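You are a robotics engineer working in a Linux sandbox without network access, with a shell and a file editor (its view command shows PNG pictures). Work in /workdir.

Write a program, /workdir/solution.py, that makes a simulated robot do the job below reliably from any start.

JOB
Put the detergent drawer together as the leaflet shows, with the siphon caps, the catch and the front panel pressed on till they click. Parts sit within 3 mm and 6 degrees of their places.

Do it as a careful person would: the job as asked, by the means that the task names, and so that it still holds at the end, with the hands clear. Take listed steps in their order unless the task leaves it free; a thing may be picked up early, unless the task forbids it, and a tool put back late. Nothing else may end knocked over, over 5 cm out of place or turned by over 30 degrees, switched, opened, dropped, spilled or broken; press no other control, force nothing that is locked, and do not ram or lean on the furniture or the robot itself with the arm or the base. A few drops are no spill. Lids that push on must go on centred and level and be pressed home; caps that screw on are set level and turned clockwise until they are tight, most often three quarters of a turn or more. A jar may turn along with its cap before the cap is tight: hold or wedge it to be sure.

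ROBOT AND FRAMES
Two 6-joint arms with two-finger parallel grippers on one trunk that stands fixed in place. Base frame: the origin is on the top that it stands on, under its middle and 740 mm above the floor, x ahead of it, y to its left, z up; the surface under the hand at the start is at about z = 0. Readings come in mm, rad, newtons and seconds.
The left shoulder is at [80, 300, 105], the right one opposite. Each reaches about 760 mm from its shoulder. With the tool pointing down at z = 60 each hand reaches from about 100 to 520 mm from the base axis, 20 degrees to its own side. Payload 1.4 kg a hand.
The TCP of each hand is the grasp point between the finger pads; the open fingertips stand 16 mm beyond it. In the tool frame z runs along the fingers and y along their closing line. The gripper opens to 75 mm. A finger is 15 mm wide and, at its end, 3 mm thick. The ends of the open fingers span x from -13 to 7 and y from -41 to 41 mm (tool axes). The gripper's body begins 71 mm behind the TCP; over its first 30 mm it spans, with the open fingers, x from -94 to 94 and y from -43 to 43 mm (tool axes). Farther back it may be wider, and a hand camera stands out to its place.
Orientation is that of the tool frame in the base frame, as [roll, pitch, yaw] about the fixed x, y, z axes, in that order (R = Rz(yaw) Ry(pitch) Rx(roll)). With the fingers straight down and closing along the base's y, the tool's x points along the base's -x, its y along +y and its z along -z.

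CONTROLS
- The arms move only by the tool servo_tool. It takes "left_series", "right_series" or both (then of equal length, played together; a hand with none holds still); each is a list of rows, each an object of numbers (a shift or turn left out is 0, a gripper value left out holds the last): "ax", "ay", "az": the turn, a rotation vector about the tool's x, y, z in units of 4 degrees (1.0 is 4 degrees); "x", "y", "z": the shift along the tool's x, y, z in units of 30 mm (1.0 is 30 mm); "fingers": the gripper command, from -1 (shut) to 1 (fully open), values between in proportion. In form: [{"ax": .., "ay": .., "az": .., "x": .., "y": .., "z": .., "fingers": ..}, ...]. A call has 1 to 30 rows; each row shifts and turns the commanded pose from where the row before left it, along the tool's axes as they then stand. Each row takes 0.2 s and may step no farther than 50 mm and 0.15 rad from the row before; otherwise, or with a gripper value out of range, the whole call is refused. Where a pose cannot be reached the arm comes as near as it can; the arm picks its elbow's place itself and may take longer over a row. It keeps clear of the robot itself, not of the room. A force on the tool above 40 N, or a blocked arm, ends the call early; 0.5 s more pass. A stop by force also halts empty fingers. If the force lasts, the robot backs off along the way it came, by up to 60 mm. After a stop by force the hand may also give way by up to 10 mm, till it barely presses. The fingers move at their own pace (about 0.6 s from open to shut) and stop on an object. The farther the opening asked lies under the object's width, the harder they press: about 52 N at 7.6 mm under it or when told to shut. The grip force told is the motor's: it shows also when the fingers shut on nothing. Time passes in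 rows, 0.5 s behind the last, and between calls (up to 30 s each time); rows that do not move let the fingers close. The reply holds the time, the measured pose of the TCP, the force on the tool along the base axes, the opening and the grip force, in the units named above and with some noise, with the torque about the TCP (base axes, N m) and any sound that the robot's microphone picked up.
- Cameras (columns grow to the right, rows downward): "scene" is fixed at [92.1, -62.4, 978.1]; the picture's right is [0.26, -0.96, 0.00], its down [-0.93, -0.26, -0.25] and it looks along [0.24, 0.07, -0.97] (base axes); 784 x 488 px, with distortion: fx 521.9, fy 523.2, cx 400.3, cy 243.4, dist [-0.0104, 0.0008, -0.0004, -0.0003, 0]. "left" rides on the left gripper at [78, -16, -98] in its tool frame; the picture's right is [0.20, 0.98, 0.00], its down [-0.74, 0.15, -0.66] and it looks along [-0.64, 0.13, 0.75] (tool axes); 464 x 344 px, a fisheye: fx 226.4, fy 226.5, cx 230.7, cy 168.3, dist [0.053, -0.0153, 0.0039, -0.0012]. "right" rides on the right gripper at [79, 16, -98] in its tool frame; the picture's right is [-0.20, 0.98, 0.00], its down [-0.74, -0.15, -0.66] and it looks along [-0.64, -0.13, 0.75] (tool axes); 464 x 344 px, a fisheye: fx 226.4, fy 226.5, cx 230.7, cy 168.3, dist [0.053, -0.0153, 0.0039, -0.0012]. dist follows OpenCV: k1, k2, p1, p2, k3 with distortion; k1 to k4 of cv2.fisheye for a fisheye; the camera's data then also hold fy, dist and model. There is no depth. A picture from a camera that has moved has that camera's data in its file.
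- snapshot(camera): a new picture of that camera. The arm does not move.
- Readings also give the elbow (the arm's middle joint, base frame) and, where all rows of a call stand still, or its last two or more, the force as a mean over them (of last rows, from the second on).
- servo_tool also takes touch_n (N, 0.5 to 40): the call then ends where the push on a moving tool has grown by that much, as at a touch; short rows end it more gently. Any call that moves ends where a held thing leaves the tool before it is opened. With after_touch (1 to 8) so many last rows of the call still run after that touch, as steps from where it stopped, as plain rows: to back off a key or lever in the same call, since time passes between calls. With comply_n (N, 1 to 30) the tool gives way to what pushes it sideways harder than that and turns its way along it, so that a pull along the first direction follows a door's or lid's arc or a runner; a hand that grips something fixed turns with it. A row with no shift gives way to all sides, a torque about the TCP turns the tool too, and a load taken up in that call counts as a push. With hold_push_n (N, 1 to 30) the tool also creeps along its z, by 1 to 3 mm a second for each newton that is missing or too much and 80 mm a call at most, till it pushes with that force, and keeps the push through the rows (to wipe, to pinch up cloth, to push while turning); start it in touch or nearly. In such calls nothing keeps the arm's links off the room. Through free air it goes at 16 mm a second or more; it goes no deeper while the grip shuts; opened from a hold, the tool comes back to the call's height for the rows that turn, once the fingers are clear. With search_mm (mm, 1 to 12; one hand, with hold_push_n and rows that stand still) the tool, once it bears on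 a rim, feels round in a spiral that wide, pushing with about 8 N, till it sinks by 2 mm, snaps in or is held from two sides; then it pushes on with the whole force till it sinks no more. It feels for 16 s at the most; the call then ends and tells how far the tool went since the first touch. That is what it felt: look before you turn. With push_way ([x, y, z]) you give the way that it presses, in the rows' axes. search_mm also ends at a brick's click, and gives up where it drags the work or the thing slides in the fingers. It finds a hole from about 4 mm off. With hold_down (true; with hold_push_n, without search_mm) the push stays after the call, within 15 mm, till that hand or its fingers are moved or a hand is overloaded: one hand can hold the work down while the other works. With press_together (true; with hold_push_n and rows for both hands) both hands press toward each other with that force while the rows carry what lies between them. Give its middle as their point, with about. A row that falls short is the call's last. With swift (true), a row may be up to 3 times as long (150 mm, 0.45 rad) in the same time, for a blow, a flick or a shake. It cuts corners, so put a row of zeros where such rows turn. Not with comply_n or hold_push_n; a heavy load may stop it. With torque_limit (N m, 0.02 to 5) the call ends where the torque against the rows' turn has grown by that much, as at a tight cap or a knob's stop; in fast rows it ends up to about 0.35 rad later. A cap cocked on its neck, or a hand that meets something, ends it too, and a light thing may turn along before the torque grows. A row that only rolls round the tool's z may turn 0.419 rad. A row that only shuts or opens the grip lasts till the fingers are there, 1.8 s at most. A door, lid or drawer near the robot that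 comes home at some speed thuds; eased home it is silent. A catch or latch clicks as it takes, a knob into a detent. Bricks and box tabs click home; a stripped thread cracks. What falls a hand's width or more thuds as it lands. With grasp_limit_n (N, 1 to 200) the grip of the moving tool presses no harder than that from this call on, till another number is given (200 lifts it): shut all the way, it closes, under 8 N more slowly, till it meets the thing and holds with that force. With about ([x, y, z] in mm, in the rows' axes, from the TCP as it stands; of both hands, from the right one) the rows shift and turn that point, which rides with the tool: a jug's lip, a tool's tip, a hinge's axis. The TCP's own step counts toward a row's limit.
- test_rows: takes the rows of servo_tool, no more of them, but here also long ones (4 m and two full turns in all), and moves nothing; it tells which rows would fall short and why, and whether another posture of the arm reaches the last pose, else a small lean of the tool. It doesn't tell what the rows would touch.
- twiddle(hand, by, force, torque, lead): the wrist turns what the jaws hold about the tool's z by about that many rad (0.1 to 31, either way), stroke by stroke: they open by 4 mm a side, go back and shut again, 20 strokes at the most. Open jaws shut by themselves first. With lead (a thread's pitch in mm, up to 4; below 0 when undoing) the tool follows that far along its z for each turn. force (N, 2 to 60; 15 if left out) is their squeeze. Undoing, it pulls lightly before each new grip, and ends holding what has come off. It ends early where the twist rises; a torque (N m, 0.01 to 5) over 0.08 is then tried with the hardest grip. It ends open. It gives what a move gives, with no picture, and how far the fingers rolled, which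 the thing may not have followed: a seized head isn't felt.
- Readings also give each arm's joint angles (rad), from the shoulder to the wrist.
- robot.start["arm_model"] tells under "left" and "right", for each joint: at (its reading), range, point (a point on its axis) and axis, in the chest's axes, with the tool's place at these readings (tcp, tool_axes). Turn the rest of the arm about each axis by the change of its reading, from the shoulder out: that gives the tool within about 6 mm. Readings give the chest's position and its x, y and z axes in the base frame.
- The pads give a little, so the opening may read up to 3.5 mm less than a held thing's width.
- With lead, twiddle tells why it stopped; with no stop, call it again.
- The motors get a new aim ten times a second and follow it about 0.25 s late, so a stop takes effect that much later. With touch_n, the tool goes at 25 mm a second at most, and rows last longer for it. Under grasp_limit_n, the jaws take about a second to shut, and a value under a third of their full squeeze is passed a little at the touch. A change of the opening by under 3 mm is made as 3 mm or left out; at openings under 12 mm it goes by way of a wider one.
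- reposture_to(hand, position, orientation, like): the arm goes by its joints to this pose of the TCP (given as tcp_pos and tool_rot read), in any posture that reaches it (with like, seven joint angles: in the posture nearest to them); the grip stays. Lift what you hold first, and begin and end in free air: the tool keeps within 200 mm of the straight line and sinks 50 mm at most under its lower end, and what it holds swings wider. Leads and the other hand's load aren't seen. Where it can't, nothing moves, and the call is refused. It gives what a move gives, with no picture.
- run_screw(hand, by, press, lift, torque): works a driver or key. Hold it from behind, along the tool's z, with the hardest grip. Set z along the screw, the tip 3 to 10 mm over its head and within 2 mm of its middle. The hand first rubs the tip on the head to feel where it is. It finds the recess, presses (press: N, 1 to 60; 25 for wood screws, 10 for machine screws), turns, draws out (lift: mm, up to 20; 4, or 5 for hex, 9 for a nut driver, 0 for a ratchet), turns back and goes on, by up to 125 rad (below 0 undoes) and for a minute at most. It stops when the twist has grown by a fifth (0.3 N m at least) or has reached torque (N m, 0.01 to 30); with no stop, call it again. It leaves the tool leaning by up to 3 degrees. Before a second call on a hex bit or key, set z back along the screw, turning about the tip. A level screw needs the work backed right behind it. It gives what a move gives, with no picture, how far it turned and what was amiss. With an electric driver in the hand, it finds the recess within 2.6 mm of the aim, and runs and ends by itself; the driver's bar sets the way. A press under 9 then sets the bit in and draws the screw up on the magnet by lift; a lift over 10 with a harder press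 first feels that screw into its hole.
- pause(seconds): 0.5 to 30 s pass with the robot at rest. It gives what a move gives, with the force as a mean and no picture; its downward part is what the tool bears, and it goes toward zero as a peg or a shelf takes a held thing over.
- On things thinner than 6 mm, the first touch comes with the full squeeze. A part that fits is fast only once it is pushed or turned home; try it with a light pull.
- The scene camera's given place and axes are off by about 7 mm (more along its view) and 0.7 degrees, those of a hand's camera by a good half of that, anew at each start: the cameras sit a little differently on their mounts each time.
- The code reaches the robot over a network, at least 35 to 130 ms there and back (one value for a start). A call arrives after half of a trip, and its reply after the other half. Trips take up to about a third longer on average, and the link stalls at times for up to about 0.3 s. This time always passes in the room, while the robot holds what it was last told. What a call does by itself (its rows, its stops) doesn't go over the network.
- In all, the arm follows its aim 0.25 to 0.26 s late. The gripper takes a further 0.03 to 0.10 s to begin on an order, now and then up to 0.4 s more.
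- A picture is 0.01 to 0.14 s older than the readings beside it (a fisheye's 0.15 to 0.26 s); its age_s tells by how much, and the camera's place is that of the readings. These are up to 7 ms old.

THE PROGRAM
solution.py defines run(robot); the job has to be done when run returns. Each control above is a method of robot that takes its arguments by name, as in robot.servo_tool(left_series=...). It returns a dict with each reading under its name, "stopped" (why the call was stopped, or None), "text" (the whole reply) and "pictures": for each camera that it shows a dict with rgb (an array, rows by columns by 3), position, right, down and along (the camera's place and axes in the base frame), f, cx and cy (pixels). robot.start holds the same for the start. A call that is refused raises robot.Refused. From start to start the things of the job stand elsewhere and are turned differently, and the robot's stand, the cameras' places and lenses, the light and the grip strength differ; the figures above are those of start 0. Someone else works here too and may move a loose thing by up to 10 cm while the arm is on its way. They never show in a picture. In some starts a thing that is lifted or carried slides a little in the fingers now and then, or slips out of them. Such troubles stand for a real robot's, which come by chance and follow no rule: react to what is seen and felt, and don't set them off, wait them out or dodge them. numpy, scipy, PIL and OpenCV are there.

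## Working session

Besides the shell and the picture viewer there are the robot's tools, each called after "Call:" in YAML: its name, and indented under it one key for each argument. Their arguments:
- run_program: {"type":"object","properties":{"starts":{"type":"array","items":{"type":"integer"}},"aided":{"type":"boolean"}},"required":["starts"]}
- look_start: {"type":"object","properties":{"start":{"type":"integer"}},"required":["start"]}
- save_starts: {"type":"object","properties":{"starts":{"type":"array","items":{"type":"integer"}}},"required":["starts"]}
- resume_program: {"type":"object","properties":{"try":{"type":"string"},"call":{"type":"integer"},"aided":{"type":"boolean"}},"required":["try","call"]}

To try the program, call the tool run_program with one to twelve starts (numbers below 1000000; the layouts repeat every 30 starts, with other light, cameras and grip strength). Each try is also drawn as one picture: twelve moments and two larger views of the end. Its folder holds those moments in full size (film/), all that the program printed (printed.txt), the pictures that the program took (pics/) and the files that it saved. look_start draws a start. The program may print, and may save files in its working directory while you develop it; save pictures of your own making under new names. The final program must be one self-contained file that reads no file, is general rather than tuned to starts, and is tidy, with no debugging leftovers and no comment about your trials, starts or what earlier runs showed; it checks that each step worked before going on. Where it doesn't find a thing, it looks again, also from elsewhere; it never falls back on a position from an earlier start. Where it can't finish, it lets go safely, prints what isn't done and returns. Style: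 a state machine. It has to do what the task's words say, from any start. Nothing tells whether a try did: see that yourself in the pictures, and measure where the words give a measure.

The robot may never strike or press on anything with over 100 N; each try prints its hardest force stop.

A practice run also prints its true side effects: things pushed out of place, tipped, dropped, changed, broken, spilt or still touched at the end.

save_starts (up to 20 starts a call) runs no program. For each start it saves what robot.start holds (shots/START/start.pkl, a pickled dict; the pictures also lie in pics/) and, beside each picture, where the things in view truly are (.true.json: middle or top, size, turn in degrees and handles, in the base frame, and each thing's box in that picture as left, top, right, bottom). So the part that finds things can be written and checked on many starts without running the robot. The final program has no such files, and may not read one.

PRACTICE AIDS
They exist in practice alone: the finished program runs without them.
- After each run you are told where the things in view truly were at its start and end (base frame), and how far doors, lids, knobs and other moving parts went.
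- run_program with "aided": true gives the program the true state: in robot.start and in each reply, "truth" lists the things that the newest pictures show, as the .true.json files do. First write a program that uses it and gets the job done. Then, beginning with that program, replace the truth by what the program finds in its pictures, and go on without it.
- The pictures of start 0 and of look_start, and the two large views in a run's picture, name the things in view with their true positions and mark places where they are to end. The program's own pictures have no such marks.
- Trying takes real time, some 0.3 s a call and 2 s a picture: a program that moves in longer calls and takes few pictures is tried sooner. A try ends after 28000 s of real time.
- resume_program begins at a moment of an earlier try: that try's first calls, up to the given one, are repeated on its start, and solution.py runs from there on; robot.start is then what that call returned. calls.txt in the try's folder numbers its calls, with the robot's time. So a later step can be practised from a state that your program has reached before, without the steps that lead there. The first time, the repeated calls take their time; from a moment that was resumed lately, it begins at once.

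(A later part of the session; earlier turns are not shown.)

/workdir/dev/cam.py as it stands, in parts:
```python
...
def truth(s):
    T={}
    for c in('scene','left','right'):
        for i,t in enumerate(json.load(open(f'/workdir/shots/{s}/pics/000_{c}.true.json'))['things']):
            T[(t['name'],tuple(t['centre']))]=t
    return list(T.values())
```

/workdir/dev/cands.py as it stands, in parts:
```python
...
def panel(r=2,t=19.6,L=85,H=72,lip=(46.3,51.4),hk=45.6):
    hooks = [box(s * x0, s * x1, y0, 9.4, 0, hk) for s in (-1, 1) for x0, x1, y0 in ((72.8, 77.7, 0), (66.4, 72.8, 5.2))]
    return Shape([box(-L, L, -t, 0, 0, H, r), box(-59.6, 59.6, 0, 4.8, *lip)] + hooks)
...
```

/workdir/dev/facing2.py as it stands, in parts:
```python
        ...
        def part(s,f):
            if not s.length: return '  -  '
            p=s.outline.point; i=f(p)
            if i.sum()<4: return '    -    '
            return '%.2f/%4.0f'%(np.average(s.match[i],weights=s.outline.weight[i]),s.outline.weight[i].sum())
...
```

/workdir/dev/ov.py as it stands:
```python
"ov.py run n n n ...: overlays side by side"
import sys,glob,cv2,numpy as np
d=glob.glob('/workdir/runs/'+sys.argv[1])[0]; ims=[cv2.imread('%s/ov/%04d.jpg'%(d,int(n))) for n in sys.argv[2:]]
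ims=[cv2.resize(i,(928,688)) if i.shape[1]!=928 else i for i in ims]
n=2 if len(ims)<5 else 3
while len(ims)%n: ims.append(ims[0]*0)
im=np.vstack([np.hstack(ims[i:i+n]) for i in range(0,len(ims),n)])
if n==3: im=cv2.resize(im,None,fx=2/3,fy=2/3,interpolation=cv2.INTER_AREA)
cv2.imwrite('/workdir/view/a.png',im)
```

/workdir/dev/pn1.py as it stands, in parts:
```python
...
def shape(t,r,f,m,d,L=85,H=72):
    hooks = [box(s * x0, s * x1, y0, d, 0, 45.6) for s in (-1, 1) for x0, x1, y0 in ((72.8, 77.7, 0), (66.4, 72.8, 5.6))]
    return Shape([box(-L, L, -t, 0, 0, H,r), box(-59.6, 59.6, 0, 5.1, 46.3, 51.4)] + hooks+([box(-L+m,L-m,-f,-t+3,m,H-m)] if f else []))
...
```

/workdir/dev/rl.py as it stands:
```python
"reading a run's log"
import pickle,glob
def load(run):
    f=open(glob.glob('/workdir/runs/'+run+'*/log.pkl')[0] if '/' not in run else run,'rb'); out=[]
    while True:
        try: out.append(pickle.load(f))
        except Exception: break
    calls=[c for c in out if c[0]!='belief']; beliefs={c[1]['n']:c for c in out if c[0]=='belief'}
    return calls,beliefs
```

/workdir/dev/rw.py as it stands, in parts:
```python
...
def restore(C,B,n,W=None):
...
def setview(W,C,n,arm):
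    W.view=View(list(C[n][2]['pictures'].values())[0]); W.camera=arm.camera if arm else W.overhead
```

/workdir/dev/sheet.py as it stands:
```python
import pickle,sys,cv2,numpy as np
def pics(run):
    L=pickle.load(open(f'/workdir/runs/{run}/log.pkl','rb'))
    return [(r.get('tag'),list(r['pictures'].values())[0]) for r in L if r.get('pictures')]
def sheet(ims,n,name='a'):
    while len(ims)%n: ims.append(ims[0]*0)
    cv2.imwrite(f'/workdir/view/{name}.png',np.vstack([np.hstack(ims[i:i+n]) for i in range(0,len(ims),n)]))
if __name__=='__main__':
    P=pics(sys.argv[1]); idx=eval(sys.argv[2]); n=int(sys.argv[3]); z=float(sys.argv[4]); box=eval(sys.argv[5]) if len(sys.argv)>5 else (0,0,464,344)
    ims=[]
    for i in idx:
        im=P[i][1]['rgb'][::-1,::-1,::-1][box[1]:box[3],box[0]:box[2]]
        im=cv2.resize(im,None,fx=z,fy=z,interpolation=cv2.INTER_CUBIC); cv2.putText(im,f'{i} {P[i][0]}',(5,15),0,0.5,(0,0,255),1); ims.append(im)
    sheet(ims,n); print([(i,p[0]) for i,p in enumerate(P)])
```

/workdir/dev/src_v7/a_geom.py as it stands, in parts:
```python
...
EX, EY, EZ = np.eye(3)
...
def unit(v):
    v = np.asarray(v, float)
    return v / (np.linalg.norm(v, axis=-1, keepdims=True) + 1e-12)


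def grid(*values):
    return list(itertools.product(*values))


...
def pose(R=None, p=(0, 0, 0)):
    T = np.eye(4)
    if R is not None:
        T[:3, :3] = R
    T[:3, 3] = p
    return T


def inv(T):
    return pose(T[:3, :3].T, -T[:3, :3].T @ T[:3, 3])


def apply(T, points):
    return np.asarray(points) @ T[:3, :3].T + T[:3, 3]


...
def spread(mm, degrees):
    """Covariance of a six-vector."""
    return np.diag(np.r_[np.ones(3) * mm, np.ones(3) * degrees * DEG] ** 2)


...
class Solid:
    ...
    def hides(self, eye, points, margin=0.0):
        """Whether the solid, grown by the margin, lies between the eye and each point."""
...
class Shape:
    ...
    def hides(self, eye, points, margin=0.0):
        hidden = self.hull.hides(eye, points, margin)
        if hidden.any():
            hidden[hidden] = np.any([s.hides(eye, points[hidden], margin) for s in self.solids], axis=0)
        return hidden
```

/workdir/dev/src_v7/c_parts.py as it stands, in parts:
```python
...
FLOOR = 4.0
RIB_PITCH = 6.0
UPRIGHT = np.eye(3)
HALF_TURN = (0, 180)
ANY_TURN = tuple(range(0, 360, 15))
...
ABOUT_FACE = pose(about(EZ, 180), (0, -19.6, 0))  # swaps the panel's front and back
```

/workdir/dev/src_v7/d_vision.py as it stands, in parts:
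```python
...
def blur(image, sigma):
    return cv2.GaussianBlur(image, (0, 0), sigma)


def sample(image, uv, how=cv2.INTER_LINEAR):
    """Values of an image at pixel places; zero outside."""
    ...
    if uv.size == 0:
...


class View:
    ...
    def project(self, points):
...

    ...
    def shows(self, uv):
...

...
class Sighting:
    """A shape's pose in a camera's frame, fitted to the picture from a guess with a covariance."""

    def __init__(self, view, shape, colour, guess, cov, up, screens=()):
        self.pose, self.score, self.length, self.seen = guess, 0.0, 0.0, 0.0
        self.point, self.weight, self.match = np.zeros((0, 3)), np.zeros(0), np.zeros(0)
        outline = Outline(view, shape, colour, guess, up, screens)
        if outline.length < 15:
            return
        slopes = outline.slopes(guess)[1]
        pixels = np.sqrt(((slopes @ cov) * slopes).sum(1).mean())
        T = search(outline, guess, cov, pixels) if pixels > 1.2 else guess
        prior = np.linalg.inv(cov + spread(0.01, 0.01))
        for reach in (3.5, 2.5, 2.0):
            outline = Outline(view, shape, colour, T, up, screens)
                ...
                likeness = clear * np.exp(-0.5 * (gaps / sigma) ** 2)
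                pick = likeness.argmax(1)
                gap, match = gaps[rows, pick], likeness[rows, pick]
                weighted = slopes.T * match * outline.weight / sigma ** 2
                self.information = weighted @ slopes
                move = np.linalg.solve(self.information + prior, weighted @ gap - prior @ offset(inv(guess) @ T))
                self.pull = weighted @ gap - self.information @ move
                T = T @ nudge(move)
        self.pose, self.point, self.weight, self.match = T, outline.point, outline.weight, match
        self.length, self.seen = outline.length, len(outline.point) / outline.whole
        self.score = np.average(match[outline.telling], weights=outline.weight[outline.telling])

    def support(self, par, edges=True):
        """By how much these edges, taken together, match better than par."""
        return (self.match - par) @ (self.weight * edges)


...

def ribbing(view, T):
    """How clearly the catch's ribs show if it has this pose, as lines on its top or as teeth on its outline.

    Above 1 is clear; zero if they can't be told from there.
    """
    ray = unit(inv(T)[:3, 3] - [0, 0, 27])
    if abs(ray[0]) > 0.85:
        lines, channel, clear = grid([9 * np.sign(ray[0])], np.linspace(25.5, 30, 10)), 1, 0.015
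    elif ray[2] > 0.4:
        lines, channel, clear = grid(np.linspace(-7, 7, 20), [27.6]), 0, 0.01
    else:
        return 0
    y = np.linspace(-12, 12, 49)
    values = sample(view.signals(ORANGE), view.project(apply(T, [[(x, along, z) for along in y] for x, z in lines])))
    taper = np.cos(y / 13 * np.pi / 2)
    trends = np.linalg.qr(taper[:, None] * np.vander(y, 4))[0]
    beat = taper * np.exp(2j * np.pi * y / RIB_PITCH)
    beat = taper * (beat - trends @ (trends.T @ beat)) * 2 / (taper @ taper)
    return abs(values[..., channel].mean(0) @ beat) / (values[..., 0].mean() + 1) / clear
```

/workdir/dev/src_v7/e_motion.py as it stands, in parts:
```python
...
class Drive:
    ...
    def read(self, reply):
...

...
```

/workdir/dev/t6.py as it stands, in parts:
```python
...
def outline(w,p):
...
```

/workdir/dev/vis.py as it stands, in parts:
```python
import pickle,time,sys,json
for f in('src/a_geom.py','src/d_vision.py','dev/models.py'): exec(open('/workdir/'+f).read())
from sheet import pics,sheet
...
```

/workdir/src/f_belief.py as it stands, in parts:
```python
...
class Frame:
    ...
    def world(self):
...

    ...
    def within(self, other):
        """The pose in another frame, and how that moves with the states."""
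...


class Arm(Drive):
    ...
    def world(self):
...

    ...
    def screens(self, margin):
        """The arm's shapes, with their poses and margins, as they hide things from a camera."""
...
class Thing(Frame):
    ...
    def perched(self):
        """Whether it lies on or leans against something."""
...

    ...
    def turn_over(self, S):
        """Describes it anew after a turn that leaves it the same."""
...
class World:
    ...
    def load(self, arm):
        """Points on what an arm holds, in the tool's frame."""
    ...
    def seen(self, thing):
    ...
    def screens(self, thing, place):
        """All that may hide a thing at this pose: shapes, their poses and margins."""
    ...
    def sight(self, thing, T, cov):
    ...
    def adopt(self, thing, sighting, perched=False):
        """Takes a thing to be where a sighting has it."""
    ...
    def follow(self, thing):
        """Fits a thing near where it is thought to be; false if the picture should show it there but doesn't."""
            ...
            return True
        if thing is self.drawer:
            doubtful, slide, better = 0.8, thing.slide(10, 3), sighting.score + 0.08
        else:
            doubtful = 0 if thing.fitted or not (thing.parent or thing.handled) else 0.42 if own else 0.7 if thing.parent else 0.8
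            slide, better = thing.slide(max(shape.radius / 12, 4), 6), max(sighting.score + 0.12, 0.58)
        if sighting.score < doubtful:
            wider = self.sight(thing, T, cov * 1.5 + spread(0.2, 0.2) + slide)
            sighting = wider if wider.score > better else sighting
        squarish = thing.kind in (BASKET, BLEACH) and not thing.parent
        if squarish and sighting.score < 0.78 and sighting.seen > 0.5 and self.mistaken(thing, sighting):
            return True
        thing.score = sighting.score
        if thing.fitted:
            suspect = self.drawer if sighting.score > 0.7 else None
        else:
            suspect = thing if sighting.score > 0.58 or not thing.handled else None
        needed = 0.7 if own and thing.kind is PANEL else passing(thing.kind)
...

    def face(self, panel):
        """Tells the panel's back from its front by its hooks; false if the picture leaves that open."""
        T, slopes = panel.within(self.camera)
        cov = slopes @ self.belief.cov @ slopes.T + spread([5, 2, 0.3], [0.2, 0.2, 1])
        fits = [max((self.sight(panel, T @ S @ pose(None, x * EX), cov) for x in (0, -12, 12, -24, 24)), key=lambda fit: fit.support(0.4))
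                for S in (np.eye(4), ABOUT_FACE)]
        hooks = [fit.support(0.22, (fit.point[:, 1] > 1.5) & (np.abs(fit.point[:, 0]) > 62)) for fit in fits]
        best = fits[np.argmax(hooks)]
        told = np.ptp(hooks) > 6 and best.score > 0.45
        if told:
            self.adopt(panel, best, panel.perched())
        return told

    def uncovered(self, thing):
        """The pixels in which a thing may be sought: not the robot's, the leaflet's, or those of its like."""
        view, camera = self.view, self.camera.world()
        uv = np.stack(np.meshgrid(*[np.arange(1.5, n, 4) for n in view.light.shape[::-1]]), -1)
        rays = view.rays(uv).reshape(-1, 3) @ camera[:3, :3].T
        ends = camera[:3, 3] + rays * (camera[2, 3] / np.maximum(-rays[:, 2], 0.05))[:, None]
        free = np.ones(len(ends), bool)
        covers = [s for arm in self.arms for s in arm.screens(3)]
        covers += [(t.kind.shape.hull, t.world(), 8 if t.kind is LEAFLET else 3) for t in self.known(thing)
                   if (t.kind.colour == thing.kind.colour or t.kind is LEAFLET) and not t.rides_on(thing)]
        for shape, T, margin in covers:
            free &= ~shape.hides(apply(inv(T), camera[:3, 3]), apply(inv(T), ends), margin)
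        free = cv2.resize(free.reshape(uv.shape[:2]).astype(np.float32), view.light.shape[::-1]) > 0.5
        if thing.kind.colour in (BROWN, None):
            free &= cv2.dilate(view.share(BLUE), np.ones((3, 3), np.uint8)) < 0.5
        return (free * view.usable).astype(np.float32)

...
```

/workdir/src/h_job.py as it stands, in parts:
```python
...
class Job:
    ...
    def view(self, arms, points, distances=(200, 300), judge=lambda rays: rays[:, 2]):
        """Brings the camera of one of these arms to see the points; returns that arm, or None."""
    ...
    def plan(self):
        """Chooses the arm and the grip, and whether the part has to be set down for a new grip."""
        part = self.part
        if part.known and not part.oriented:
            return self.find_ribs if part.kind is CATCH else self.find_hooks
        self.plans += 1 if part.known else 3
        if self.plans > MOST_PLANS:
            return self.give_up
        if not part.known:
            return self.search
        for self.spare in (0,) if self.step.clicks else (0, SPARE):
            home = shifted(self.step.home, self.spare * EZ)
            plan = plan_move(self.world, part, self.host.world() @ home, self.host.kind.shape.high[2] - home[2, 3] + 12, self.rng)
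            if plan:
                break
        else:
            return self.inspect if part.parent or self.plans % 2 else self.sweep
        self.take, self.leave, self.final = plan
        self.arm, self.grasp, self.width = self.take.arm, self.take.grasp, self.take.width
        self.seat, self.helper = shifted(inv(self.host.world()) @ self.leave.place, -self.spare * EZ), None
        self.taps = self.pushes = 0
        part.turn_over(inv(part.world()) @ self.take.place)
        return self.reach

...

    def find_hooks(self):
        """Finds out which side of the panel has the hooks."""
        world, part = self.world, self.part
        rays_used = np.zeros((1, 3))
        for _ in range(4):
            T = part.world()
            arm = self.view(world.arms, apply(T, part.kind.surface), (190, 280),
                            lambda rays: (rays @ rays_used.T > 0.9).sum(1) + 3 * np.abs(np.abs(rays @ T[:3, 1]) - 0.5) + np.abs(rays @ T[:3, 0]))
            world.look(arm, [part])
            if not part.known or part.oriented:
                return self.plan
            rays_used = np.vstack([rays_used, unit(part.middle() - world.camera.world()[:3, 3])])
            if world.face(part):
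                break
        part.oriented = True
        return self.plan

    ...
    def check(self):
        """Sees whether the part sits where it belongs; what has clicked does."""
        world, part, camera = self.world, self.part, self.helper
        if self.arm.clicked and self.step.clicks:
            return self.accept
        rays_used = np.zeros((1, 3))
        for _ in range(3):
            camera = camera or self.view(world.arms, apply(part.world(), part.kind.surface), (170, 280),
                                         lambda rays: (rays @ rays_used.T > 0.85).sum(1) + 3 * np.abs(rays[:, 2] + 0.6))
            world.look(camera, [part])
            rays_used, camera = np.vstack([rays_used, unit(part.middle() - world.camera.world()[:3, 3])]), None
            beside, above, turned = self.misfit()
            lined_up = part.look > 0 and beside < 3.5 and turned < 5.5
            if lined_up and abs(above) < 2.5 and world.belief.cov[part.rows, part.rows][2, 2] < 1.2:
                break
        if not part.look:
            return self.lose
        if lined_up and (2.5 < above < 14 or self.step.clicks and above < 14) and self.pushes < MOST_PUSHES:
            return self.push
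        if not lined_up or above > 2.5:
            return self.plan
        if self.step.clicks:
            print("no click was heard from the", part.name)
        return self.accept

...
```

```bash
cd /workdir; cat > dev/st.sh <<'E'
#!/bin/bash
# st.sh run from to: states only
awk -F'[][ ]' -v a=$2 -v b=$3 '$2>=a && $2<=b' runs/$1/trace.txt | grep -vE "off |glide|truth|  look|servo|repos|ribbing" | sed -E 's/ cpu [0-9]+//; s/^\[([0-9]+) [0-9]+s\]/\1/; s/ sd \[[^]]*\]//' | cut -c1-110 | paste -sd'|' | cut -c1-${4:-4000}
E
cat > dev/lk.sh <<'E'
#!/bin/bash
# lk.sh run from to name: looks at one thing
awk -F'[][ ]' -v a=$2 -v b=$3 '$2>=a && $2<=b' runs/$1/trace.txt | grep -E "truth|  look" | sed -E "s/^\[([0-9]+) [0-9]+s\] +look ([a-z]).* ($4:[^ ]*).*/|\1\2 \3/; s/^\[([0-9]+) [0-9]+s\] +look ([a-z]).*/|\1\2 -/; s/.*truth.* $4(\([^)]*\)).*/\1/; /truth/d; s/$4://" | paste -sd' ' | cut -c1-${5:-4000}
E
chmod +x dev/*.sh; dev/st.sh 027_start188 0 256; echo; dev/lk.sh 027_start188 0 256 panel 6000
```

```text
0 survey |12 search |14 next_step |14 plan panel|14 plan panel left w 11 pad [72. 12. 28.] +45 -45 [196. -94.  14.] [261.   5.   0.]|14 reach panel|17 straddle panel|22 plan panel|22 search panel|28 plan panel|28 plan panel left w 11 pad [72. 12. 28.] +45 -45 [224.  -8.  14.] [223.   4.   0.]|28 reach panel|31 straddle panel|35   sink to 0.3 got 0.2|36 grip panel|38 carry panel|41 set_down panel|45   sink to -2.0 got 0.6|45 release panel|50 plan panel|50 search panel|56 plan panel|56 find_hooks panel|58   face False panel(-2 -12 0 t0/0 y150/-28)|60   face False panel(-2 -12 0 t0/0 y150/-28)|62   face False panel(-2 -12 0 t0/0 y150/-28)|64   face False panel(-2 -12 0 t0/0 y150/-28)|64 plan panel|64 plan panel right w 20 pad [  0. -10.  65.] +0 +0 [219.  -8.  36.] final|64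 reach panel|67 straddle panel|73   sink to 0.3 got 1.1|74 grip panel|76 carry panel|79 watch panel|82 hook panel|97 lower panel|98   sink to -3.0 got 0.0|98 press panel|104 release panel|109 check panel|114 checked panel taps 3 [ -1.97 -16.15   5.92  -1.07   5.78   3.59]  plan|114 plan panel|114 plan panel right w 20 pad [  0. -10.  65.] -6 +0 [ 222. -288.   42.] final|114 reach panel|118 plan panel|118 plan panel right w 20 pad [  0. -10.  65.] -5 +0 [ 224. -291.   39.] final|118 reach panel|120 straddle panel|124   sink to 0.3 got -6.2|126   sink to 58.0 got 57.5|133   sink to 5.4 got 2.7|135 grip panel|137 carry panel|140 watch panel|143 hook panel|161 lower panel|162   sink to -3.0 got -0.0|162 press panel|168 release panel|173 check panel|178 checked panel taps 3 [  5.72 -10.04   7.33   5.29  -2.66  -0.67]  plan|178 plan panel|178 plan panel right w 20 pad [  0. -10.  65.] +6 +0 [ 231. -292.   43.] final|178 reach panel|181 plan panel|181 plan panel right w 20 pad [  0. -10.  65.] +3 +0 [ 223. -285.   37.] final|181 reach panel|183 straddle panel|187   sink to 0.3 got -2.7|189   sink to 58.0 got 59.5|192   sink to 3.9 got -0.5|193 grip panel|195 carry panel|198 watch panel|201 hook panel|219 lower panel|220   sink to -3.0 got 0.5|220 press panel|226 release panel|231 check panel|236 checked panel taps 3 [  3.94  15.2  -29.99  -4.12   7.32   0.13]  plan|236 plan panel|236 plan panel right w 20 pad [ 20. -10.  67.] +8 +0 [ 269. -308.    6.] final|236 reach panel|239 plan panel|239 inspect panel|241 plan panel|241 inspect panel|243 plan panel|243 plan panel right w 20 pad [-40. -10.  67.] -8 +0 [ 272. -311.  -16.] final|243 reach panel|245 inspect panel|247 plan panel|247 plan panel right w 20 pad [-40. -10.  67.] -8 +0 [ 272. -311.  -16.] final|247 reach panel|249 inspect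 panel|251 plan panel|251 inspect panel|253 plan panel|253 inspect panel|255 plan panel|255 give_up panel|255 next_step panel|255 plan catch|255 find_ribs catch

|3s - |4l 0.72/100% (8 -6 -0 t90/90 y136/135) |5r 0.61/100% (5 -5 -1 t90/90 y135/135) |7l 0.83/71% (8 -2 -1 t90/90 y135/135) |10r 0.79/97% (0 -3 -1 t90/90 y134/135) |12s 0.68/86% (0 -4 -1 t90/90 y134/135) |14r - |17l 0.90/82% (-0 -4 -0 t90/90 y134/135) |20l MISS(0.03) (-25 -90 -0 t90/90 y134/134) |22l - |24s - |26r 0.85/61% (2 -4 -1 t90/90 y132/134) |28r 0.88/86% (2 -4 -1 t90/90 y132/134) |31l 0.90/81% (2 -4 -0 t90/90 y132/134) |34l 0.89/83% (2 -5 -0 t90/90 y132/134) |36l 0.88/81% (2 -5 -0 t90/90 y132/134) |39l 0.79/78% (3 -4 2 t91/90 y132/133) |41l 0.72/78% (2 -5 1 t2/1 y-31/-29) |44l 0.71/78% (2 -6 -0 t1/0 y-30/-28) |50l MISS(0.42) (-0 -5 0 t0/0 y-30/-28) |52s - |54l 0.80/100% (-2 -13 0 t0/0 y150/-28) |56l 0.66/88% (-2 -12 0 t0/0 y150/-28) |58r 0.57/100% (-2 -12 0 t0/0 y150/-28) |60r 0.51/98% (-2 -12 0 t0/0 y150/-28) |62r 0.53/99% (-2 -12 0 t0/0 y150/-28) |64l 0.81/75% (-2 -12 0 t0/0 y150/-28) |67r 0.72/90% (-2 -13 0 t0/0 y150/-28) |70r 0.70/87% (-2 -13 0 t0/0 y150/-28) |72r 0.76/90% (-2 -13 0 t0/0 y150/-28) |74r 0.60/89% (-2 -13 0 t0/0 y150/-28) |77r MISS(0.60) (-2 -14 1 t2/1 y150/-29) |79r MISS(0.46) (4 -8 -0 t2/2 y-103/78) |82l MISS(0.34) (4 -8 -0 t0/1 y-103/78) |85r MISS(0.50) (4 -8 -1 t8/9 y-103/78) |86l MISS(0.31) (4 -8 -1 t8/9 y-103/78) |88r MISS(0.51) (4 -8 -0 t8/9 y-103/78) |89l MISS(0.23) (4 -9 -0 t8/9 y-103/78) |97r MISS(0.46) (3 -8 -1 t1/1 y-103/78) |106r 0.71/53% (1 -8 1 t2/1 y-104/78) |109r 0.88/68% (1 -8 1 t2/0 y-104/78) |110l MISS(0.44) (1 -9 1 t2/0 y-104/78) |112r 0.71/96% (2 -8 -0 t2/0 y-103/78) |114l 0.62/100% (-4 -12 6 t6/0 y-99/78) |118r 0.75/84% (-2 -15 3 t5/0 y-103/78) |120r 0.78/84% (-1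 -10 1 t5/0 y-103/78) |123r 0.68/89% (-1 -10 0 t5/0 y-103/78) |125r 0.67/87% (-3 -18 -0 t6/0 y-104/78) |128r 0.71/86% (-2 -13 -2 t8/0 y-104/78) |130r 0.81/90% (-3 -8 3 t10/0 y-104/78) |132r 0.81/90% (-3 -8 3 t10/0 y-104/78) |134r 0.66/91% (-3 -8 1 t10/0 y-104/78) |138r MISS(0.43) (4 -8 1 t5/7 y-102/79) |140r MISS(0.44) (4 -8 1 t0/2 y-102/79) |143l 0.61/72% (6 -7 0 t2/1 y-100/79) |146r MISS(0.54) (5 -7 0 t8/9 y-102/77) |147l 0.54/72% (5 -7 1 t9/9 y-102/77) |149r MISS(0.47) (4 -8 1 t8/9 y-102/77) |150l MISS(0.49) (4 -8 1 t8/9 y-102/77) |152r MISS(0.51) (4 -7 -0 t8/8 y-102/77) |153l MISS(0.48) (4 -7 1 t8/8 y-102/77) |161r MISS(0.54) (4 -7 0 t1/0 y-103/77) |170r MISS(0.58) (3 -7 0 t1/0 y-103/77) |173r 0.55/90% (28 -16 -1 t8/0 y-102/77) |174l MISS(0.50) (28 -16 -1 t8/0 y-102/77) |176r 0.75/81% (12 -8 -1 t13/0 y-104/77) |178r 0.66/75% (9 -15 7 t6/0 y-103/77) |181r 0.80/88% (1 -8 1 t3/0 y-105/77) |183r 0.81/89% (0 -8 1 t4/0 y-105/77) |186r 0.73/90% (0 -8 0 t4/0 y-105/77) |188r 0.70/88% (-0 -8 1 t5/0 y-105/77) |191r 0.74/91% (-0 -8 -0 t5/0 y-105/77) |193r 0.65/87% (-1 -8 1 t6/0 y-105/77) |196r MISS(0.50) (3 -8 2 t4/6 y-103/78) |198r MISS(0.36) (2 -8 1 t1/1 y-102/79) |201l 0.58/90% (3 -8 -0 t0/2 y-102/78) |204r MISS(0.50) (3 -9 -0 t8/8 y-103/78) |205l 0.55/81% (3 -8 -1 t8/8 y-102/78) |207r MISS(0.42) (3 -8 -0 t8/8 y-102/78) |208l MISS(0.47) (3 -8 -0 t8/8 y-102/78) |210r MISS(0.47) (2 -8 -0 t8/8 y-103/78) |211l 0.55/81% (1 -9 0 t8/8 y-103/78) |219r MISS(0.47) (3 -7 -0 t1/2 y-103/78) |228r MISS(0.51) (4 -6 0 t1/1 y-102/78) |231r 0.53/83% (35 -19 -0 t5/0 y-104/78) |232l 0.77/100% (20 -27 -7 t4/0 y-106/78) |234r 0.73/66% (47 -23 -24 t10/0 y-111/78) |236r 0.82/65% (41 -33 -30 t8/0 y-103/78) |239r 0.95/8% (43 -17 -42 t8/0 y-103/78) |241r - |243r 0.89/40% (44 -36 -52 t8/0 y-102/78) |245r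 - |247r - |249r - |251r 0.84/48% (58 -13 -42 t4/0 y-104/78) |253r 0.78/53% (59 -11 -45 t3/0 y-104/78) |255r 0.95/23% (71 -15 -68 t4/0 y-104/78)
```

```bash
cd /workdir; python3 dev/ov.py 027_start188 50 54 58 60 62 64
```

```text
(no output)
```

View /workdir/view/a.png

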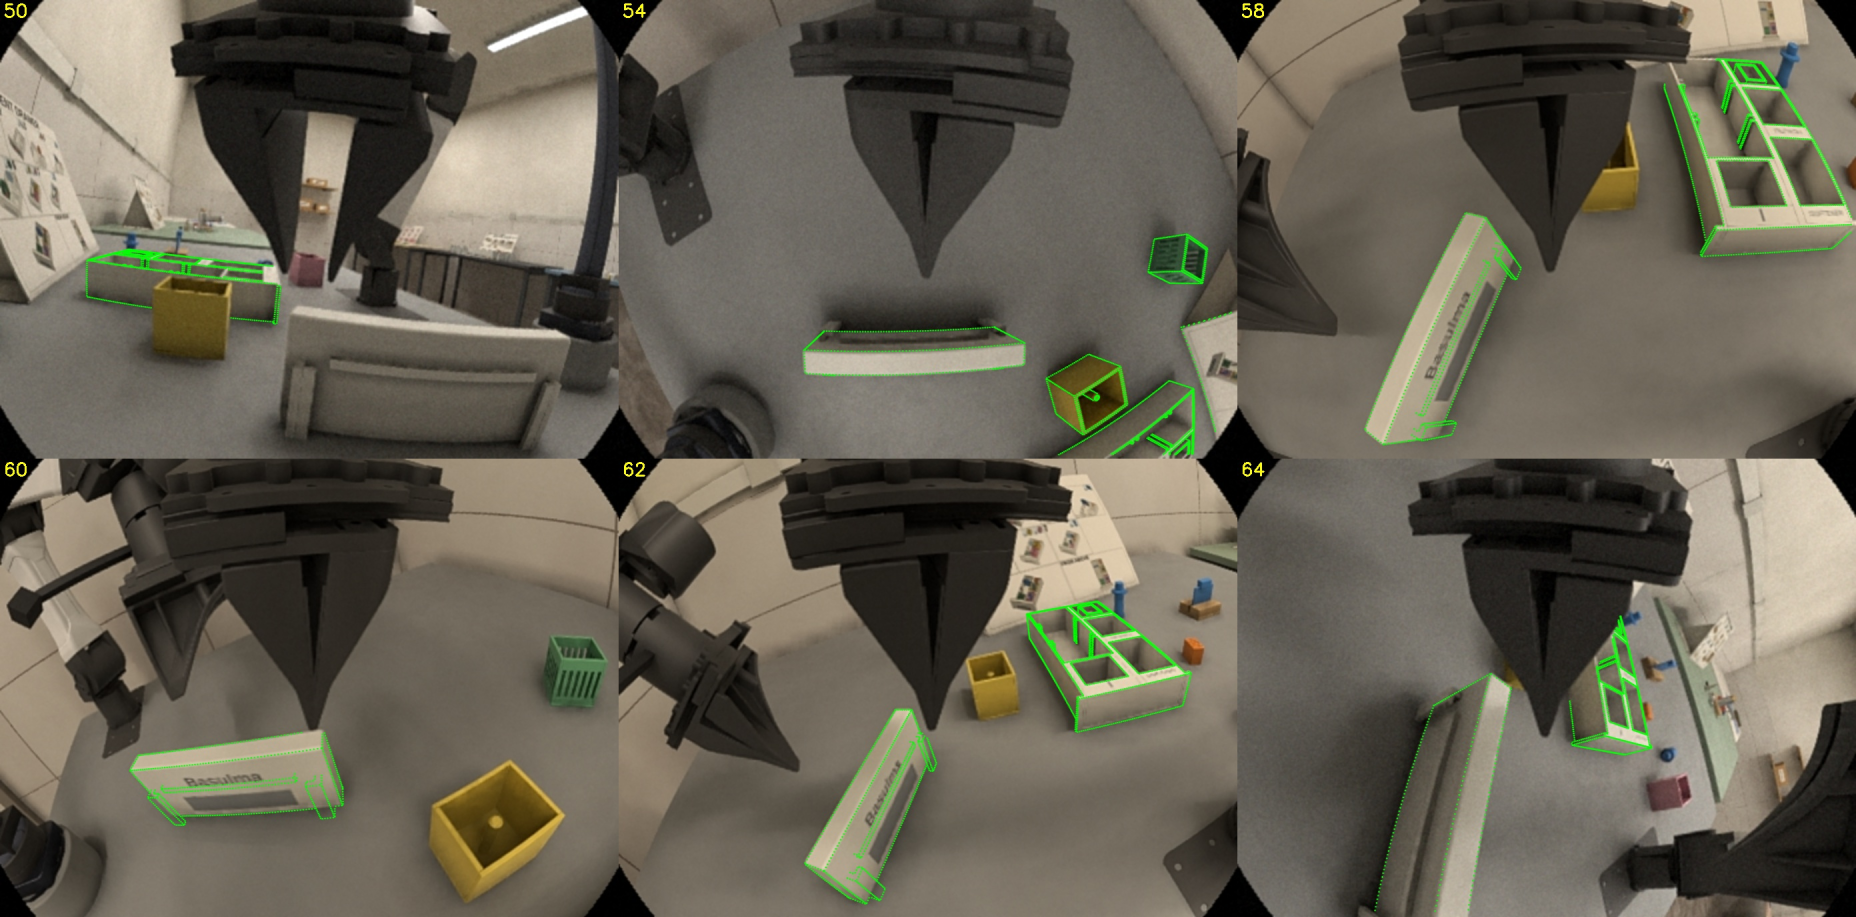

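```bash
cd /workdir/dev; cat > mark.py <<'E'
"collects rectified views of the big face of the standing panel"
from rw import *
out=[]
for run in sys.argv[2:]:
    C,B=load(run); W=None; k=0
    for n in sorted(B):
        if n+1>=len(C): break
        x=[x for x in C[n][2].get('truth',[]) if x['name']=='drawer front panel']
        d=B[n][2]['things']['panel']
        if not x or x[0]['tilt']>3 or not d[0]['known'] or d[1] in ('left','right') or not B[n][1]['arm']: continue
        if d[0]['fitted']:
            k+=1
            if k%6: continue
        W,arm,only=restore(C,B,n,W); p=W.things['panel']; setview(W,C,n,arm); W.looks+=1
        W.follow(W.drawer); W.follow(p)
        if not W.seen(p) or p.world()[2,2]<0.98: continue
        T=p.within(W.camera)[0]; yaw=np.degrees(np.arctan2(*p.world()[[1,0],0])); right=abs((yaw-x[0]['yaw']+180)%360-180)<90
        eye=inv(T)[:3,3]; front=eye[1]<-19.6
        if not front and eye[1]<0: continue
        P=np.array([[(a,-19.6*front,z) for a in np.arange(-85,85.1,1)] for z in np.arange(72,-0.1,-1)])
        uv=W.view.project(apply(T,P)); ok=W.view.shows(uv.reshape(-1,2))
        for sh,pl,m in W.screens(p,p.world()):
            L=inv(pl); ok&=~sh.hides(apply(L,W.camera.world()[:3,3]),apply(L@p.world(),P.reshape(-1,3)),m)
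        out.append(dict(run=run,n=n,front=front==right,im=sample(W.view.light,uv),ok=ok.reshape(P.shape[:2]),ray=unit(eye-[0,-10,22]),dist=np.linalg.norm(eye-[0,-10,22]),fitted=p.fitted))
    del C,B
pickle.dump(out,open(sys.argv[1],'wb')); print(len(out))
E
(python3 mark.py /tmp/m1.pkl $(cd ../runs; ls -d 027_* 022_*[0-3]) & python3 mark.py /tmp/m2.pkl $(cd ../runs; ls -d 023_* 022_*[4-9]); wait)
cat > mark2.py <<'E'
from lib import *
D=pickle.load(open('/tmp/m1.pkl','rb'))+pickle.load(open('/tmp/m2.pkl','rb'))
ims=[]
for f in (True,False):
    S=[d for d in D if d['front']==f and abs(d['ray'][1])>.3 and d['ok'].mean()>.9 and (f or not d['fitted'])]; print(f,len(S))
    m=np.mean([d['im']/np.median(d['im']) for d in S],0); ims.append(m)
    ims+= [d['im']/np.median(d['im']) for d in S[::max(1,len(S)//11)][:11]]
    if f: print(m[:,60:110].mean(1)[::-1].round(2)); print(m[48:56].mean(0).round(2)[20:60])
im=np.vstack([np.hstack(ims[i:i+6]) for i in range(0,24,6)])
cv2.imwrite('../view/a.png',cv2.resize((im*150).clip(0,255).astype(np.uint8),None,fx=1.5,fy=1.5))
E
python3 mark2.py
```

```text
312
419
True 23
[0.62 0.64 0.68 0.73 0.77 0.8  0.81 0.81 0.79 0.75 0.7  0.65 0.62 0.6  0.59 0.59 0.6  0.6  0.61 0.62 0.63 0.63 0.64 0.65 0.65 0.65 0.65 0.65 0.65 0.67 0.7  0.77 0.85 0.93 0.99 1.03 1.05 1.06 1.06
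 1.07 1.08 1.09 1.1  1.1  1.09 1.06 1.   0.93 0.89 0.88 0.88 0.88 0.88 0.88 0.91 0.97 1.03 1.07 1.1  1.12 1.13 1.13 1.14 1.14 1.14 1.14 1.14 1.14 1.14 1.16 1.21 1.29 1.37]
[0.97 0.97 0.97 0.97 0.97 0.97 0.97 0.97 0.97 0.97 0.97 0.96 0.96 0.93 0.86 0.76 0.69 0.65 0.64 0.64 0.64 0.64 0.64 0.64 0.64 0.64 0.64 0.64 0.64 0.64 0.64 0.64 0.63 0.63 0.64 0.63 0.63 0.63 0.63
 0.63]
False 65
```

View /workdir/view/a.png

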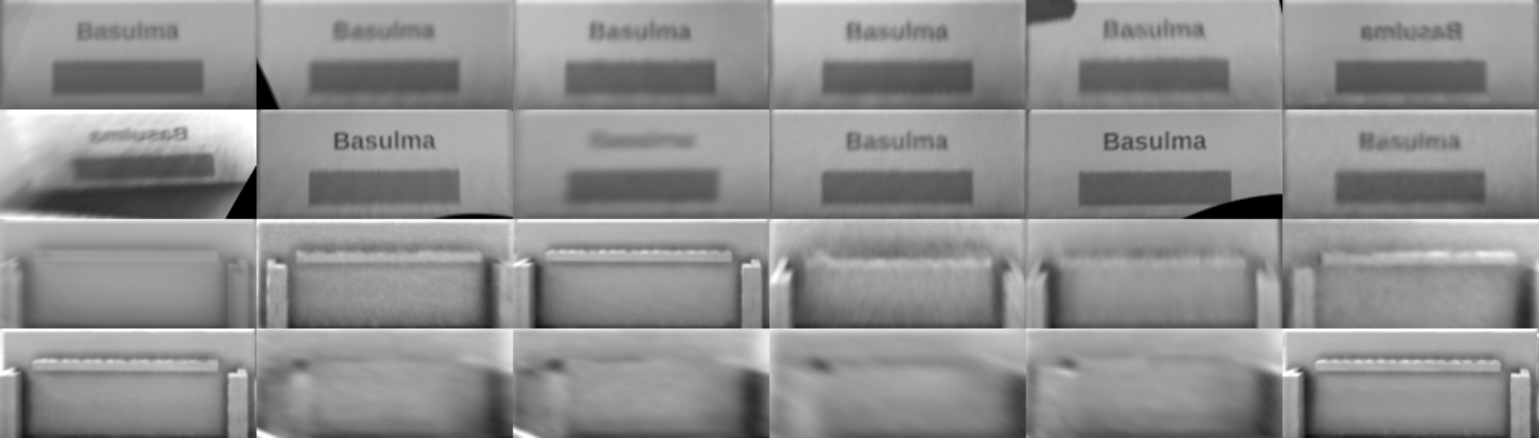

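```bash
cd /workdir/dev; cat > mark3.py <<'E'
from lib import *
D=pickle.load(open('/tmp/m1.pkl','rb'))+pickle.load(open('/tmp/m2.pkl','rb'))
def m(d):
    p=np.log(d['im'][72-26:72-16].mean(0)+5)  # x=-85..85
    step=np.convolve(p,[1]*5+[0]*5+[-1]*5,'same')/5   # rise toward +x
    return max(min(-step[35+s],step[135+s]) for s in range(-24,25,2))
for lo,hi in ((0,.15),(.15,.3),(.3,.5),(.5,1)):
  for f in (True,False):
    S=[d for d in D if d['front']==f and lo<abs(d['ray'][1])<=hi and d['ok'][46:56,25:146].mean()>.95 and (f or not d['fitted'])]
    if S: print(lo,hi,f,len(S),np.percentile([m(d) for d in S],[0,5,25,50,75,95,100]).round(2))
E
python3 mark3.py
```

```text
0 0.15 True 136 [-0.    0.05  0.08  0.1   0.13  0.17  0.21]
0 0.15 False 44 [-0.07 -0.01  0.02  0.05  0.08  0.13  0.15]
0.15 0.3 True 15 [0.15 0.15 0.21 0.24 0.27 0.29 0.31]
0.15 0.3 False 6 [-0.08 -0.06 -0.    0.01  0.06  0.09  0.1 ]
0.3 0.5 True 10 [0.02 0.06 0.38 0.41 0.43 0.43 0.43]
0.3 0.5 False 33 [-0.11 -0.1  -0.03 -0.01  0.01  0.04  0.06]
0.5 1 True 16 [0.36 0.4  0.41 0.42 0.43 0.44 0.46]
0.5 1 False 40 [-0.01 -0.01  0.    0.01  0.01  0.03  0.07]
```

```bash
cd /workdir; python3 - <<'E'
def sub(f,a,b,n=1):
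    s=open(f).read(); assert s.count(a)>=1,(f,a); assert n!=1 or s.count(a)==1,(f,a,s.count(a)); open(f,'w').write(s.replace(a,b))
f='src/f_belief.py'; h='src/h_job.py'; d='src/d_vision.py'
s=open(f).read(); i=s.index('    def face('); j=s.index('    def uncovered(')
s=s[:i]+'''    def face(self, panel):
        """Tells the panel's front from its back by its dark recess; false if the picture leaves that open."""
        T, slopes = panel.within(self.camera)
        facing = T if inv(T)[1, 3] < 0 else T @ ABOUT_FACE
        dark = recess(self.view, facing)
        place = facing if dark > 0.2 else facing @ ABOUT_FACE
        cov = slopes @ self.belief.cov @ slopes.T + spread([5, 2, 0.3], [0.2, 0.2, 1])
        best = max((self.sight(panel, place @ pose(None, x * EX), cov) for x in (0, -12, 12, -24, 24)), key=lambda fit: fit.support)
        told = dark > 0.25 or dark < 0.14 and best.seen > 0.85 and unit(inv(facing)[:3, 3])[1] < -0.45
        if told:
            panel.turn_over(inv(T) @ place)
            if best.score > 0.45:
                self.adopt(panel, best, panel.perched())
        return told

'''+s[j:]
open(f,'w').write(s)
sub(d,'''        self.pose, self.score, self.length, self.seen = guess, 0.0, 0.0, 0.0
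        self.point, self.weight, self.match = np.zeros((0, 3)), np.zeros(0), np.zeros(0)
''','''        self.pose, self.score, self.support, self.length, self.seen = guess, 0.0, 0.0, 0.0, 0.0
''')
sub(d,'''        self.pose, self.point, self.weight, self.match = T, outline.point, outline.weight, match
        self.length, self.seen = outline.length, len(outline.point) / outline.whole
        self.score = np.average(match[outline.telling], weights=outline.weight[outline.telling])

    def support(self, par, edges=True):
        """By how much these edges, taken together, match better than par."""
        return (self.match - par) @ (self.weight * edges)
''','''        self.pose, self.length, self.seen = T, outline.length, len(outline.point) / outline.whole
        self.score = np.average(match[outline.telling], weights=outline.weight[outline.telling])
        self.support = (match - 0.4) @ outline.weight
''')
sub(d,'''    """A shape's pose in a camera's frame, fitted to the picture from a guess with a covariance."""
''','''    """A shape's pose in a camera's frame, fitted to the picture from a guess with a covariance.

    score: how well its edges match on average; support: the same summed up; seen: the share of them that is in view.
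    """
''')
sub(d,'''def ribbing(view, T):
''','''def recess(view, T):
    """By how much a patch as long as the recess is darker than both its sides, on the front of a panel at this pose."""
    places = np.reshape(grid(range(-85, 86), [-19.6], range(10, 36)), (171, -1, 3))
    light = cv2.blur(np.log(sample(view.light, view.project(apply(T, places))) + 5), (9, 5))
    rise = light[10:] - light[:-10]
    return np.minimum(-rise[:-RECESS], rise[RECESS:]).max()


def ribbing(view, T):
''')
sub('src/c_parts.py','RIB_PITCH = 6.0\n','RIB_PITCH = 6.0\nRECESS = 100\n')
sub(h,'''    def find_hooks(self):
        """Finds out which side of the panel has the hooks."""
''','''    def find_front(self):
        """Finds out which side of the panel is its front."""
''')
sub(h,'self.find_hooks','self.find_front')
sub(h,'3 * np.abs(np.abs(rays @ T[:3, 1]) - 0.5) + np.abs(rays @ T[:3, 0]))','3 * np.abs(np.abs(rays @ T[:3, 1]) - 0.7) + np.abs(rays @ T[:3, 0]))')
sub(h,'''        if not part.look:
            return self.lose
''','''        if not part.look or beside > 8:
            return self.lose
''')
sub(f,'''            sighting = wider if wider.score > better else sighting
''','''            sighting = wider if wider.score > better and wider.seen > 0.6 * sighting.seen else sighting
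''')
E
cat > dev/facing3.py <<'E'
"replays the facing test on logged pictures, from both facings"
from rw import *
for run in sys.argv[1:]:
    C,B=load(run); W=None; out=[]
    for n in sorted(B):
        if n+1>=len(C): break
        x=[x for x in C[n][2].get('truth',[]) if x['name']=='drawer front panel']; d=B[n][2]['things']['panel']
        if d[0]['fitted']: break
        if not x or x[0]['tilt']>60 or not d[0]['known'] or d[1] or not B[n][1]['arm']: continue
        o=''
        for S in (np.eye(4),ABOUT_FACE):
            W,arm,only=restore(C,B,n,W); p=W.things['panel']; setview(W,C,n,arm); W.looks+=1
            if p.world()[2,2]<.2: break
            p.turn_over(S); W.follow(W.drawer); W.follow(p); told=W.face(p)
            yaw=np.degrees(np.arctan2(*p.world()[[1,0],0])); o+='.' if not told else '+' if abs((yaw-x[0]['yaw']+180)%360-180)<90 else 'X'
        if o.strip('.'): out.append('%d%s'%(n,o))
    print(run[-3:],*out,flush=True); del C,B
E
cd dev; (python3 facing3.py $(cd ../runs; ls -d 027_* 022_*[0-3]) > /tmp/a.txt & python3 facing3.py $(cd ../runs; ls -d 023_* 022_*[4-9]) > /tmp/b.txt; wait); cat /tmp/a.txt /tmp/b.txt | cut -c1-250; cd ..; dev/st.sh 027_start185 0 100 2500; dev/lk.sh 027_start185 0 60 panel;  dev/st.sh 027_start190 0 50 2500; dev/lk.sh 027_start190 0 40 panel
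```

```text
160
161 105++
162 114++
163 115++
180 61++ 63++
181 53++ 55++
182 58++ 60++
183 55++ 57++
184 60++ 62++
185 55++ 57++ 65++ 69XX
186
187 54++ 56++
188 50++ 58++ 60++ 62++
189 55++
190 16++ 18++ 26++ 31++
191 58++ 60++
156 4XX
157 86++
158 60++ 73XX
159 54++
164 103++
165 36++
166 60++
167 72XX 222X+ 225++ 228++ 231++ 239++ 287XX 290XX 292XX 297XX 320++ 323XX 448XX 517++ 520++ 523++ 526++
168 61++ 63++
169
170 71++ 73++
171 38.+
172 15++ 17++
173 14++
174 37++
175 38++ 44++
176 63++ 65++
177 60++ 62++ 156++ 162++ 164++ 166++
178 60++ 62++
179 75++ 77++
0 survey |12 search |12 next_step |12 plan panel|12 plan panel left w 11 pad [-72.  10.  28.] +15 +15 [311. 318.  14.] [260. 284.  20.]|12 reach panel|14 straddle panel|18   sink to 0.3 got -0.1|19 grip panel|21 carry panel|24 set_down panel|28   sink to -2.0 got -0.7|28 release panel|32 plan panel|32 plan panel left w 11 pad [72. 12. 28.] +45 -45 [260. 320.  15.] [175. 519.   0.]|32 reach panel|34 straddle panel|38   sink to 0.3 got 0.3|39 grip panel|41 carry panel|44 set_down panel|50   sink to -2.0 got 2.7|50 release panel|55 plan panel|55 find_hooks panel|57   face True panel(-15 2 -0 t0/0 y105/105)|57 plan panel|57 plan panel left w 20 pad [  0. -10.  65.] +0 +0 [181. 524.  36.] final|57 reach panel|59 plan panel|59 find_hooks panel|61   face True panel(-47 -22 -28 t10/0 y104/105)|61 plan panel|61 plan panel left w 20 pad [  0. -10.  67.] -10 +0 [149. 500.   8.] final|61 reach panel|63 plan panel|63 find_hooks panel|65   face True panel(-16 8 0 t0/0 y105/105)|65 plan panel|65 plan panel left w 20 pad [  0. -10.  65.] +0 +0 [180. 530.  36.] final|65 reach panel|67 plan panel|67 find_hooks panel|69   face True panel(-17 2 -0 t0/0 y105/105)|69 plan panel|69 plan panel left w 20 pad [  0. -10.  65.] +0 +0 [179.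 524.  36.] final|69 reach panel|71 plan panel|71 find_hooks panel|73   face False panel(-10 3 2 t6/0 y-75/105)|75   face True panel(-16 -0 -0 t0/0 y105/105)|75 plan panel|75 plan panel left w 20 pad [  0. -10.  65.] +0 +0 [180. 522.  36.] final|75 reach panel|77 straddle panel|81   sink to 0.3 got -0.4|82 grip panel|84 carry panel|88 watch panel|91 hook panel
|3s 0.78/100% (3 8 -1 t90/90 y76/75) |4l 0.75/36% (-4 6 -1 t90/90 y76/75) |5r 0.69/90% (-5 4 -1 t90/90 y76/75) |7l 0.62/78% (-9 3 -1 t90/90 y76/75) |10r - |12s 0.81/100% (-10 2 -1 t90/90 y76/75) |14l 0.81/92% (-10 2 -1 t90/90 y76/75) |17l 0.82/84% (-10 2 -1 t90/90 y76/75) |19l 0.84/81% (-10 3 -1 t90/90 y76/75) |22l 0.82/78% (-10 4 1 t88/87 y76/75) |24l 0.83/78% (-11 1 0 t90/89 y180/179) |27l 0.85/78% (-12 0 -0 t90/90 y-180/180) |32l 0.78/92% (-10 1 -0 t90/90 y-180/180) |34l 0.90/85% (-11 2 -1 t90/90 y-180/180) |37l 0.82/87% (-12 2 -1 t90/90 y-180/180) |39l 0.90/84% (-12 2 -1 t90/90 y-180/180) |42l 0.87/77% (-12 1 1 t79/79 y178/178) |44l MISS(0.67) (-15 3 2 t2/2 y105/105) |47l MISS(0.65) (-15 3 1 t2/2 y105/105) |49l MISS(0.64) (-15 2 2 t0/1 y105/105) |55l 0.60/100% (-15 2 0 t0/0 y104/105) |57l 0.64/100% (-15 2 0 t0/0 y105/105) |59l 0.68/84% (-11 -0 11 t17/0 y-74/105)
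0 survey |12 search |14 next_step |14 plan panel|14 find_hooks panel|16   face False panel(-8 -5 -0 t0/0 y112/-67)|18   face False panel(1 -0 0 t0/0 y-68/-67)|20 plan panel|20 search panel|26 plan panel|26 find_hooks panel|28   face False panel(1 -1 -0 t0/0 y-67/-67)|31   face True panel(1 -2 -0 t0/0 y-68/-67)|31 plan panel|31 plan panel left w 20 pad [  0. -10.  65.] +0 +0 [299. 278.  36.] final|31 reach panel|36 straddle panel|40   sink to 0.3 got -0.1|41 grip panel|43 carry panel|46 watch panel|47   NO ROUTE right|49 hook panel
|3s - |4l - |5r - |7l 0.97/98% (2 -3 -0 t0/0 y-68/-67) |10r - |12s 0.69/100% (1 -3 -0 t0/0 y-68/-67) |14l 0.52/79% (2 -2 -0 t0/0 y-68/-67) |16l 0.80/100% (-8 -5 -0 t0/0 y112/-67) |18l 0.82/85% (1 -0 0 t0/0 y-68/-67) |20l MISS(0.34) (1 -1 0 t0/0 y-68/-67) |23s 0.70/100% (-0 -2 -0 t0/0 y-68/-67) |26r 0.94/100% (2 -1 -0 t0/0 y-68/-67) |28l 0.53/76% (1 -1 -0 t0/0 y-67/-67) |31r 0.94/100% (1 -1 -0 t0/0 y-68/-67) |36l 0.71/90% (1 -1 -0 t0/0 y-68/-67) |39l 0.66/88% (1 -1 -0 t0/0 y-68/-67)
```

```bash
cd /workdir; dev/lk.sh 027_start185 55 80 panel; python3 dev/ov.py 027_start185 57 59 61 63 67 69
```

```text
|55l 0.60/100% (-15 2 0 t0/0 y104/105) |57l 0.64/100% (-15 2 0 t0/0 y105/105) |59l 0.68/84% (-11 -0 11 t17/0 y-74/105) |61l 0.58/100% (-37 -18 -27 t11/0 y-76/105) |63l 0.70/70% (-17 10 -0 t0/0 y105/105) |65l 0.60/100% (-17 9 -0 t0/0 y105/105) |67l 0.69/82% (-7 -10 15 t15/0 y-74/105) |69l 0.80/97% (-16 -1 -0 t0/0 y105/105) |71l 0.72/82% (-8 -12 16 t17/0 y-75/105) |73l 0.96/93% (-10 3 2 t6/0 y-75/105) |75l 0.82/81% (-15 1 -0 t0/0 y105/105) |77l 0.52/89% (-14 2 -0 t0/0 y105/105) |80l 0.52/90% (-14 1 -0 t0/0 y105/105)
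```

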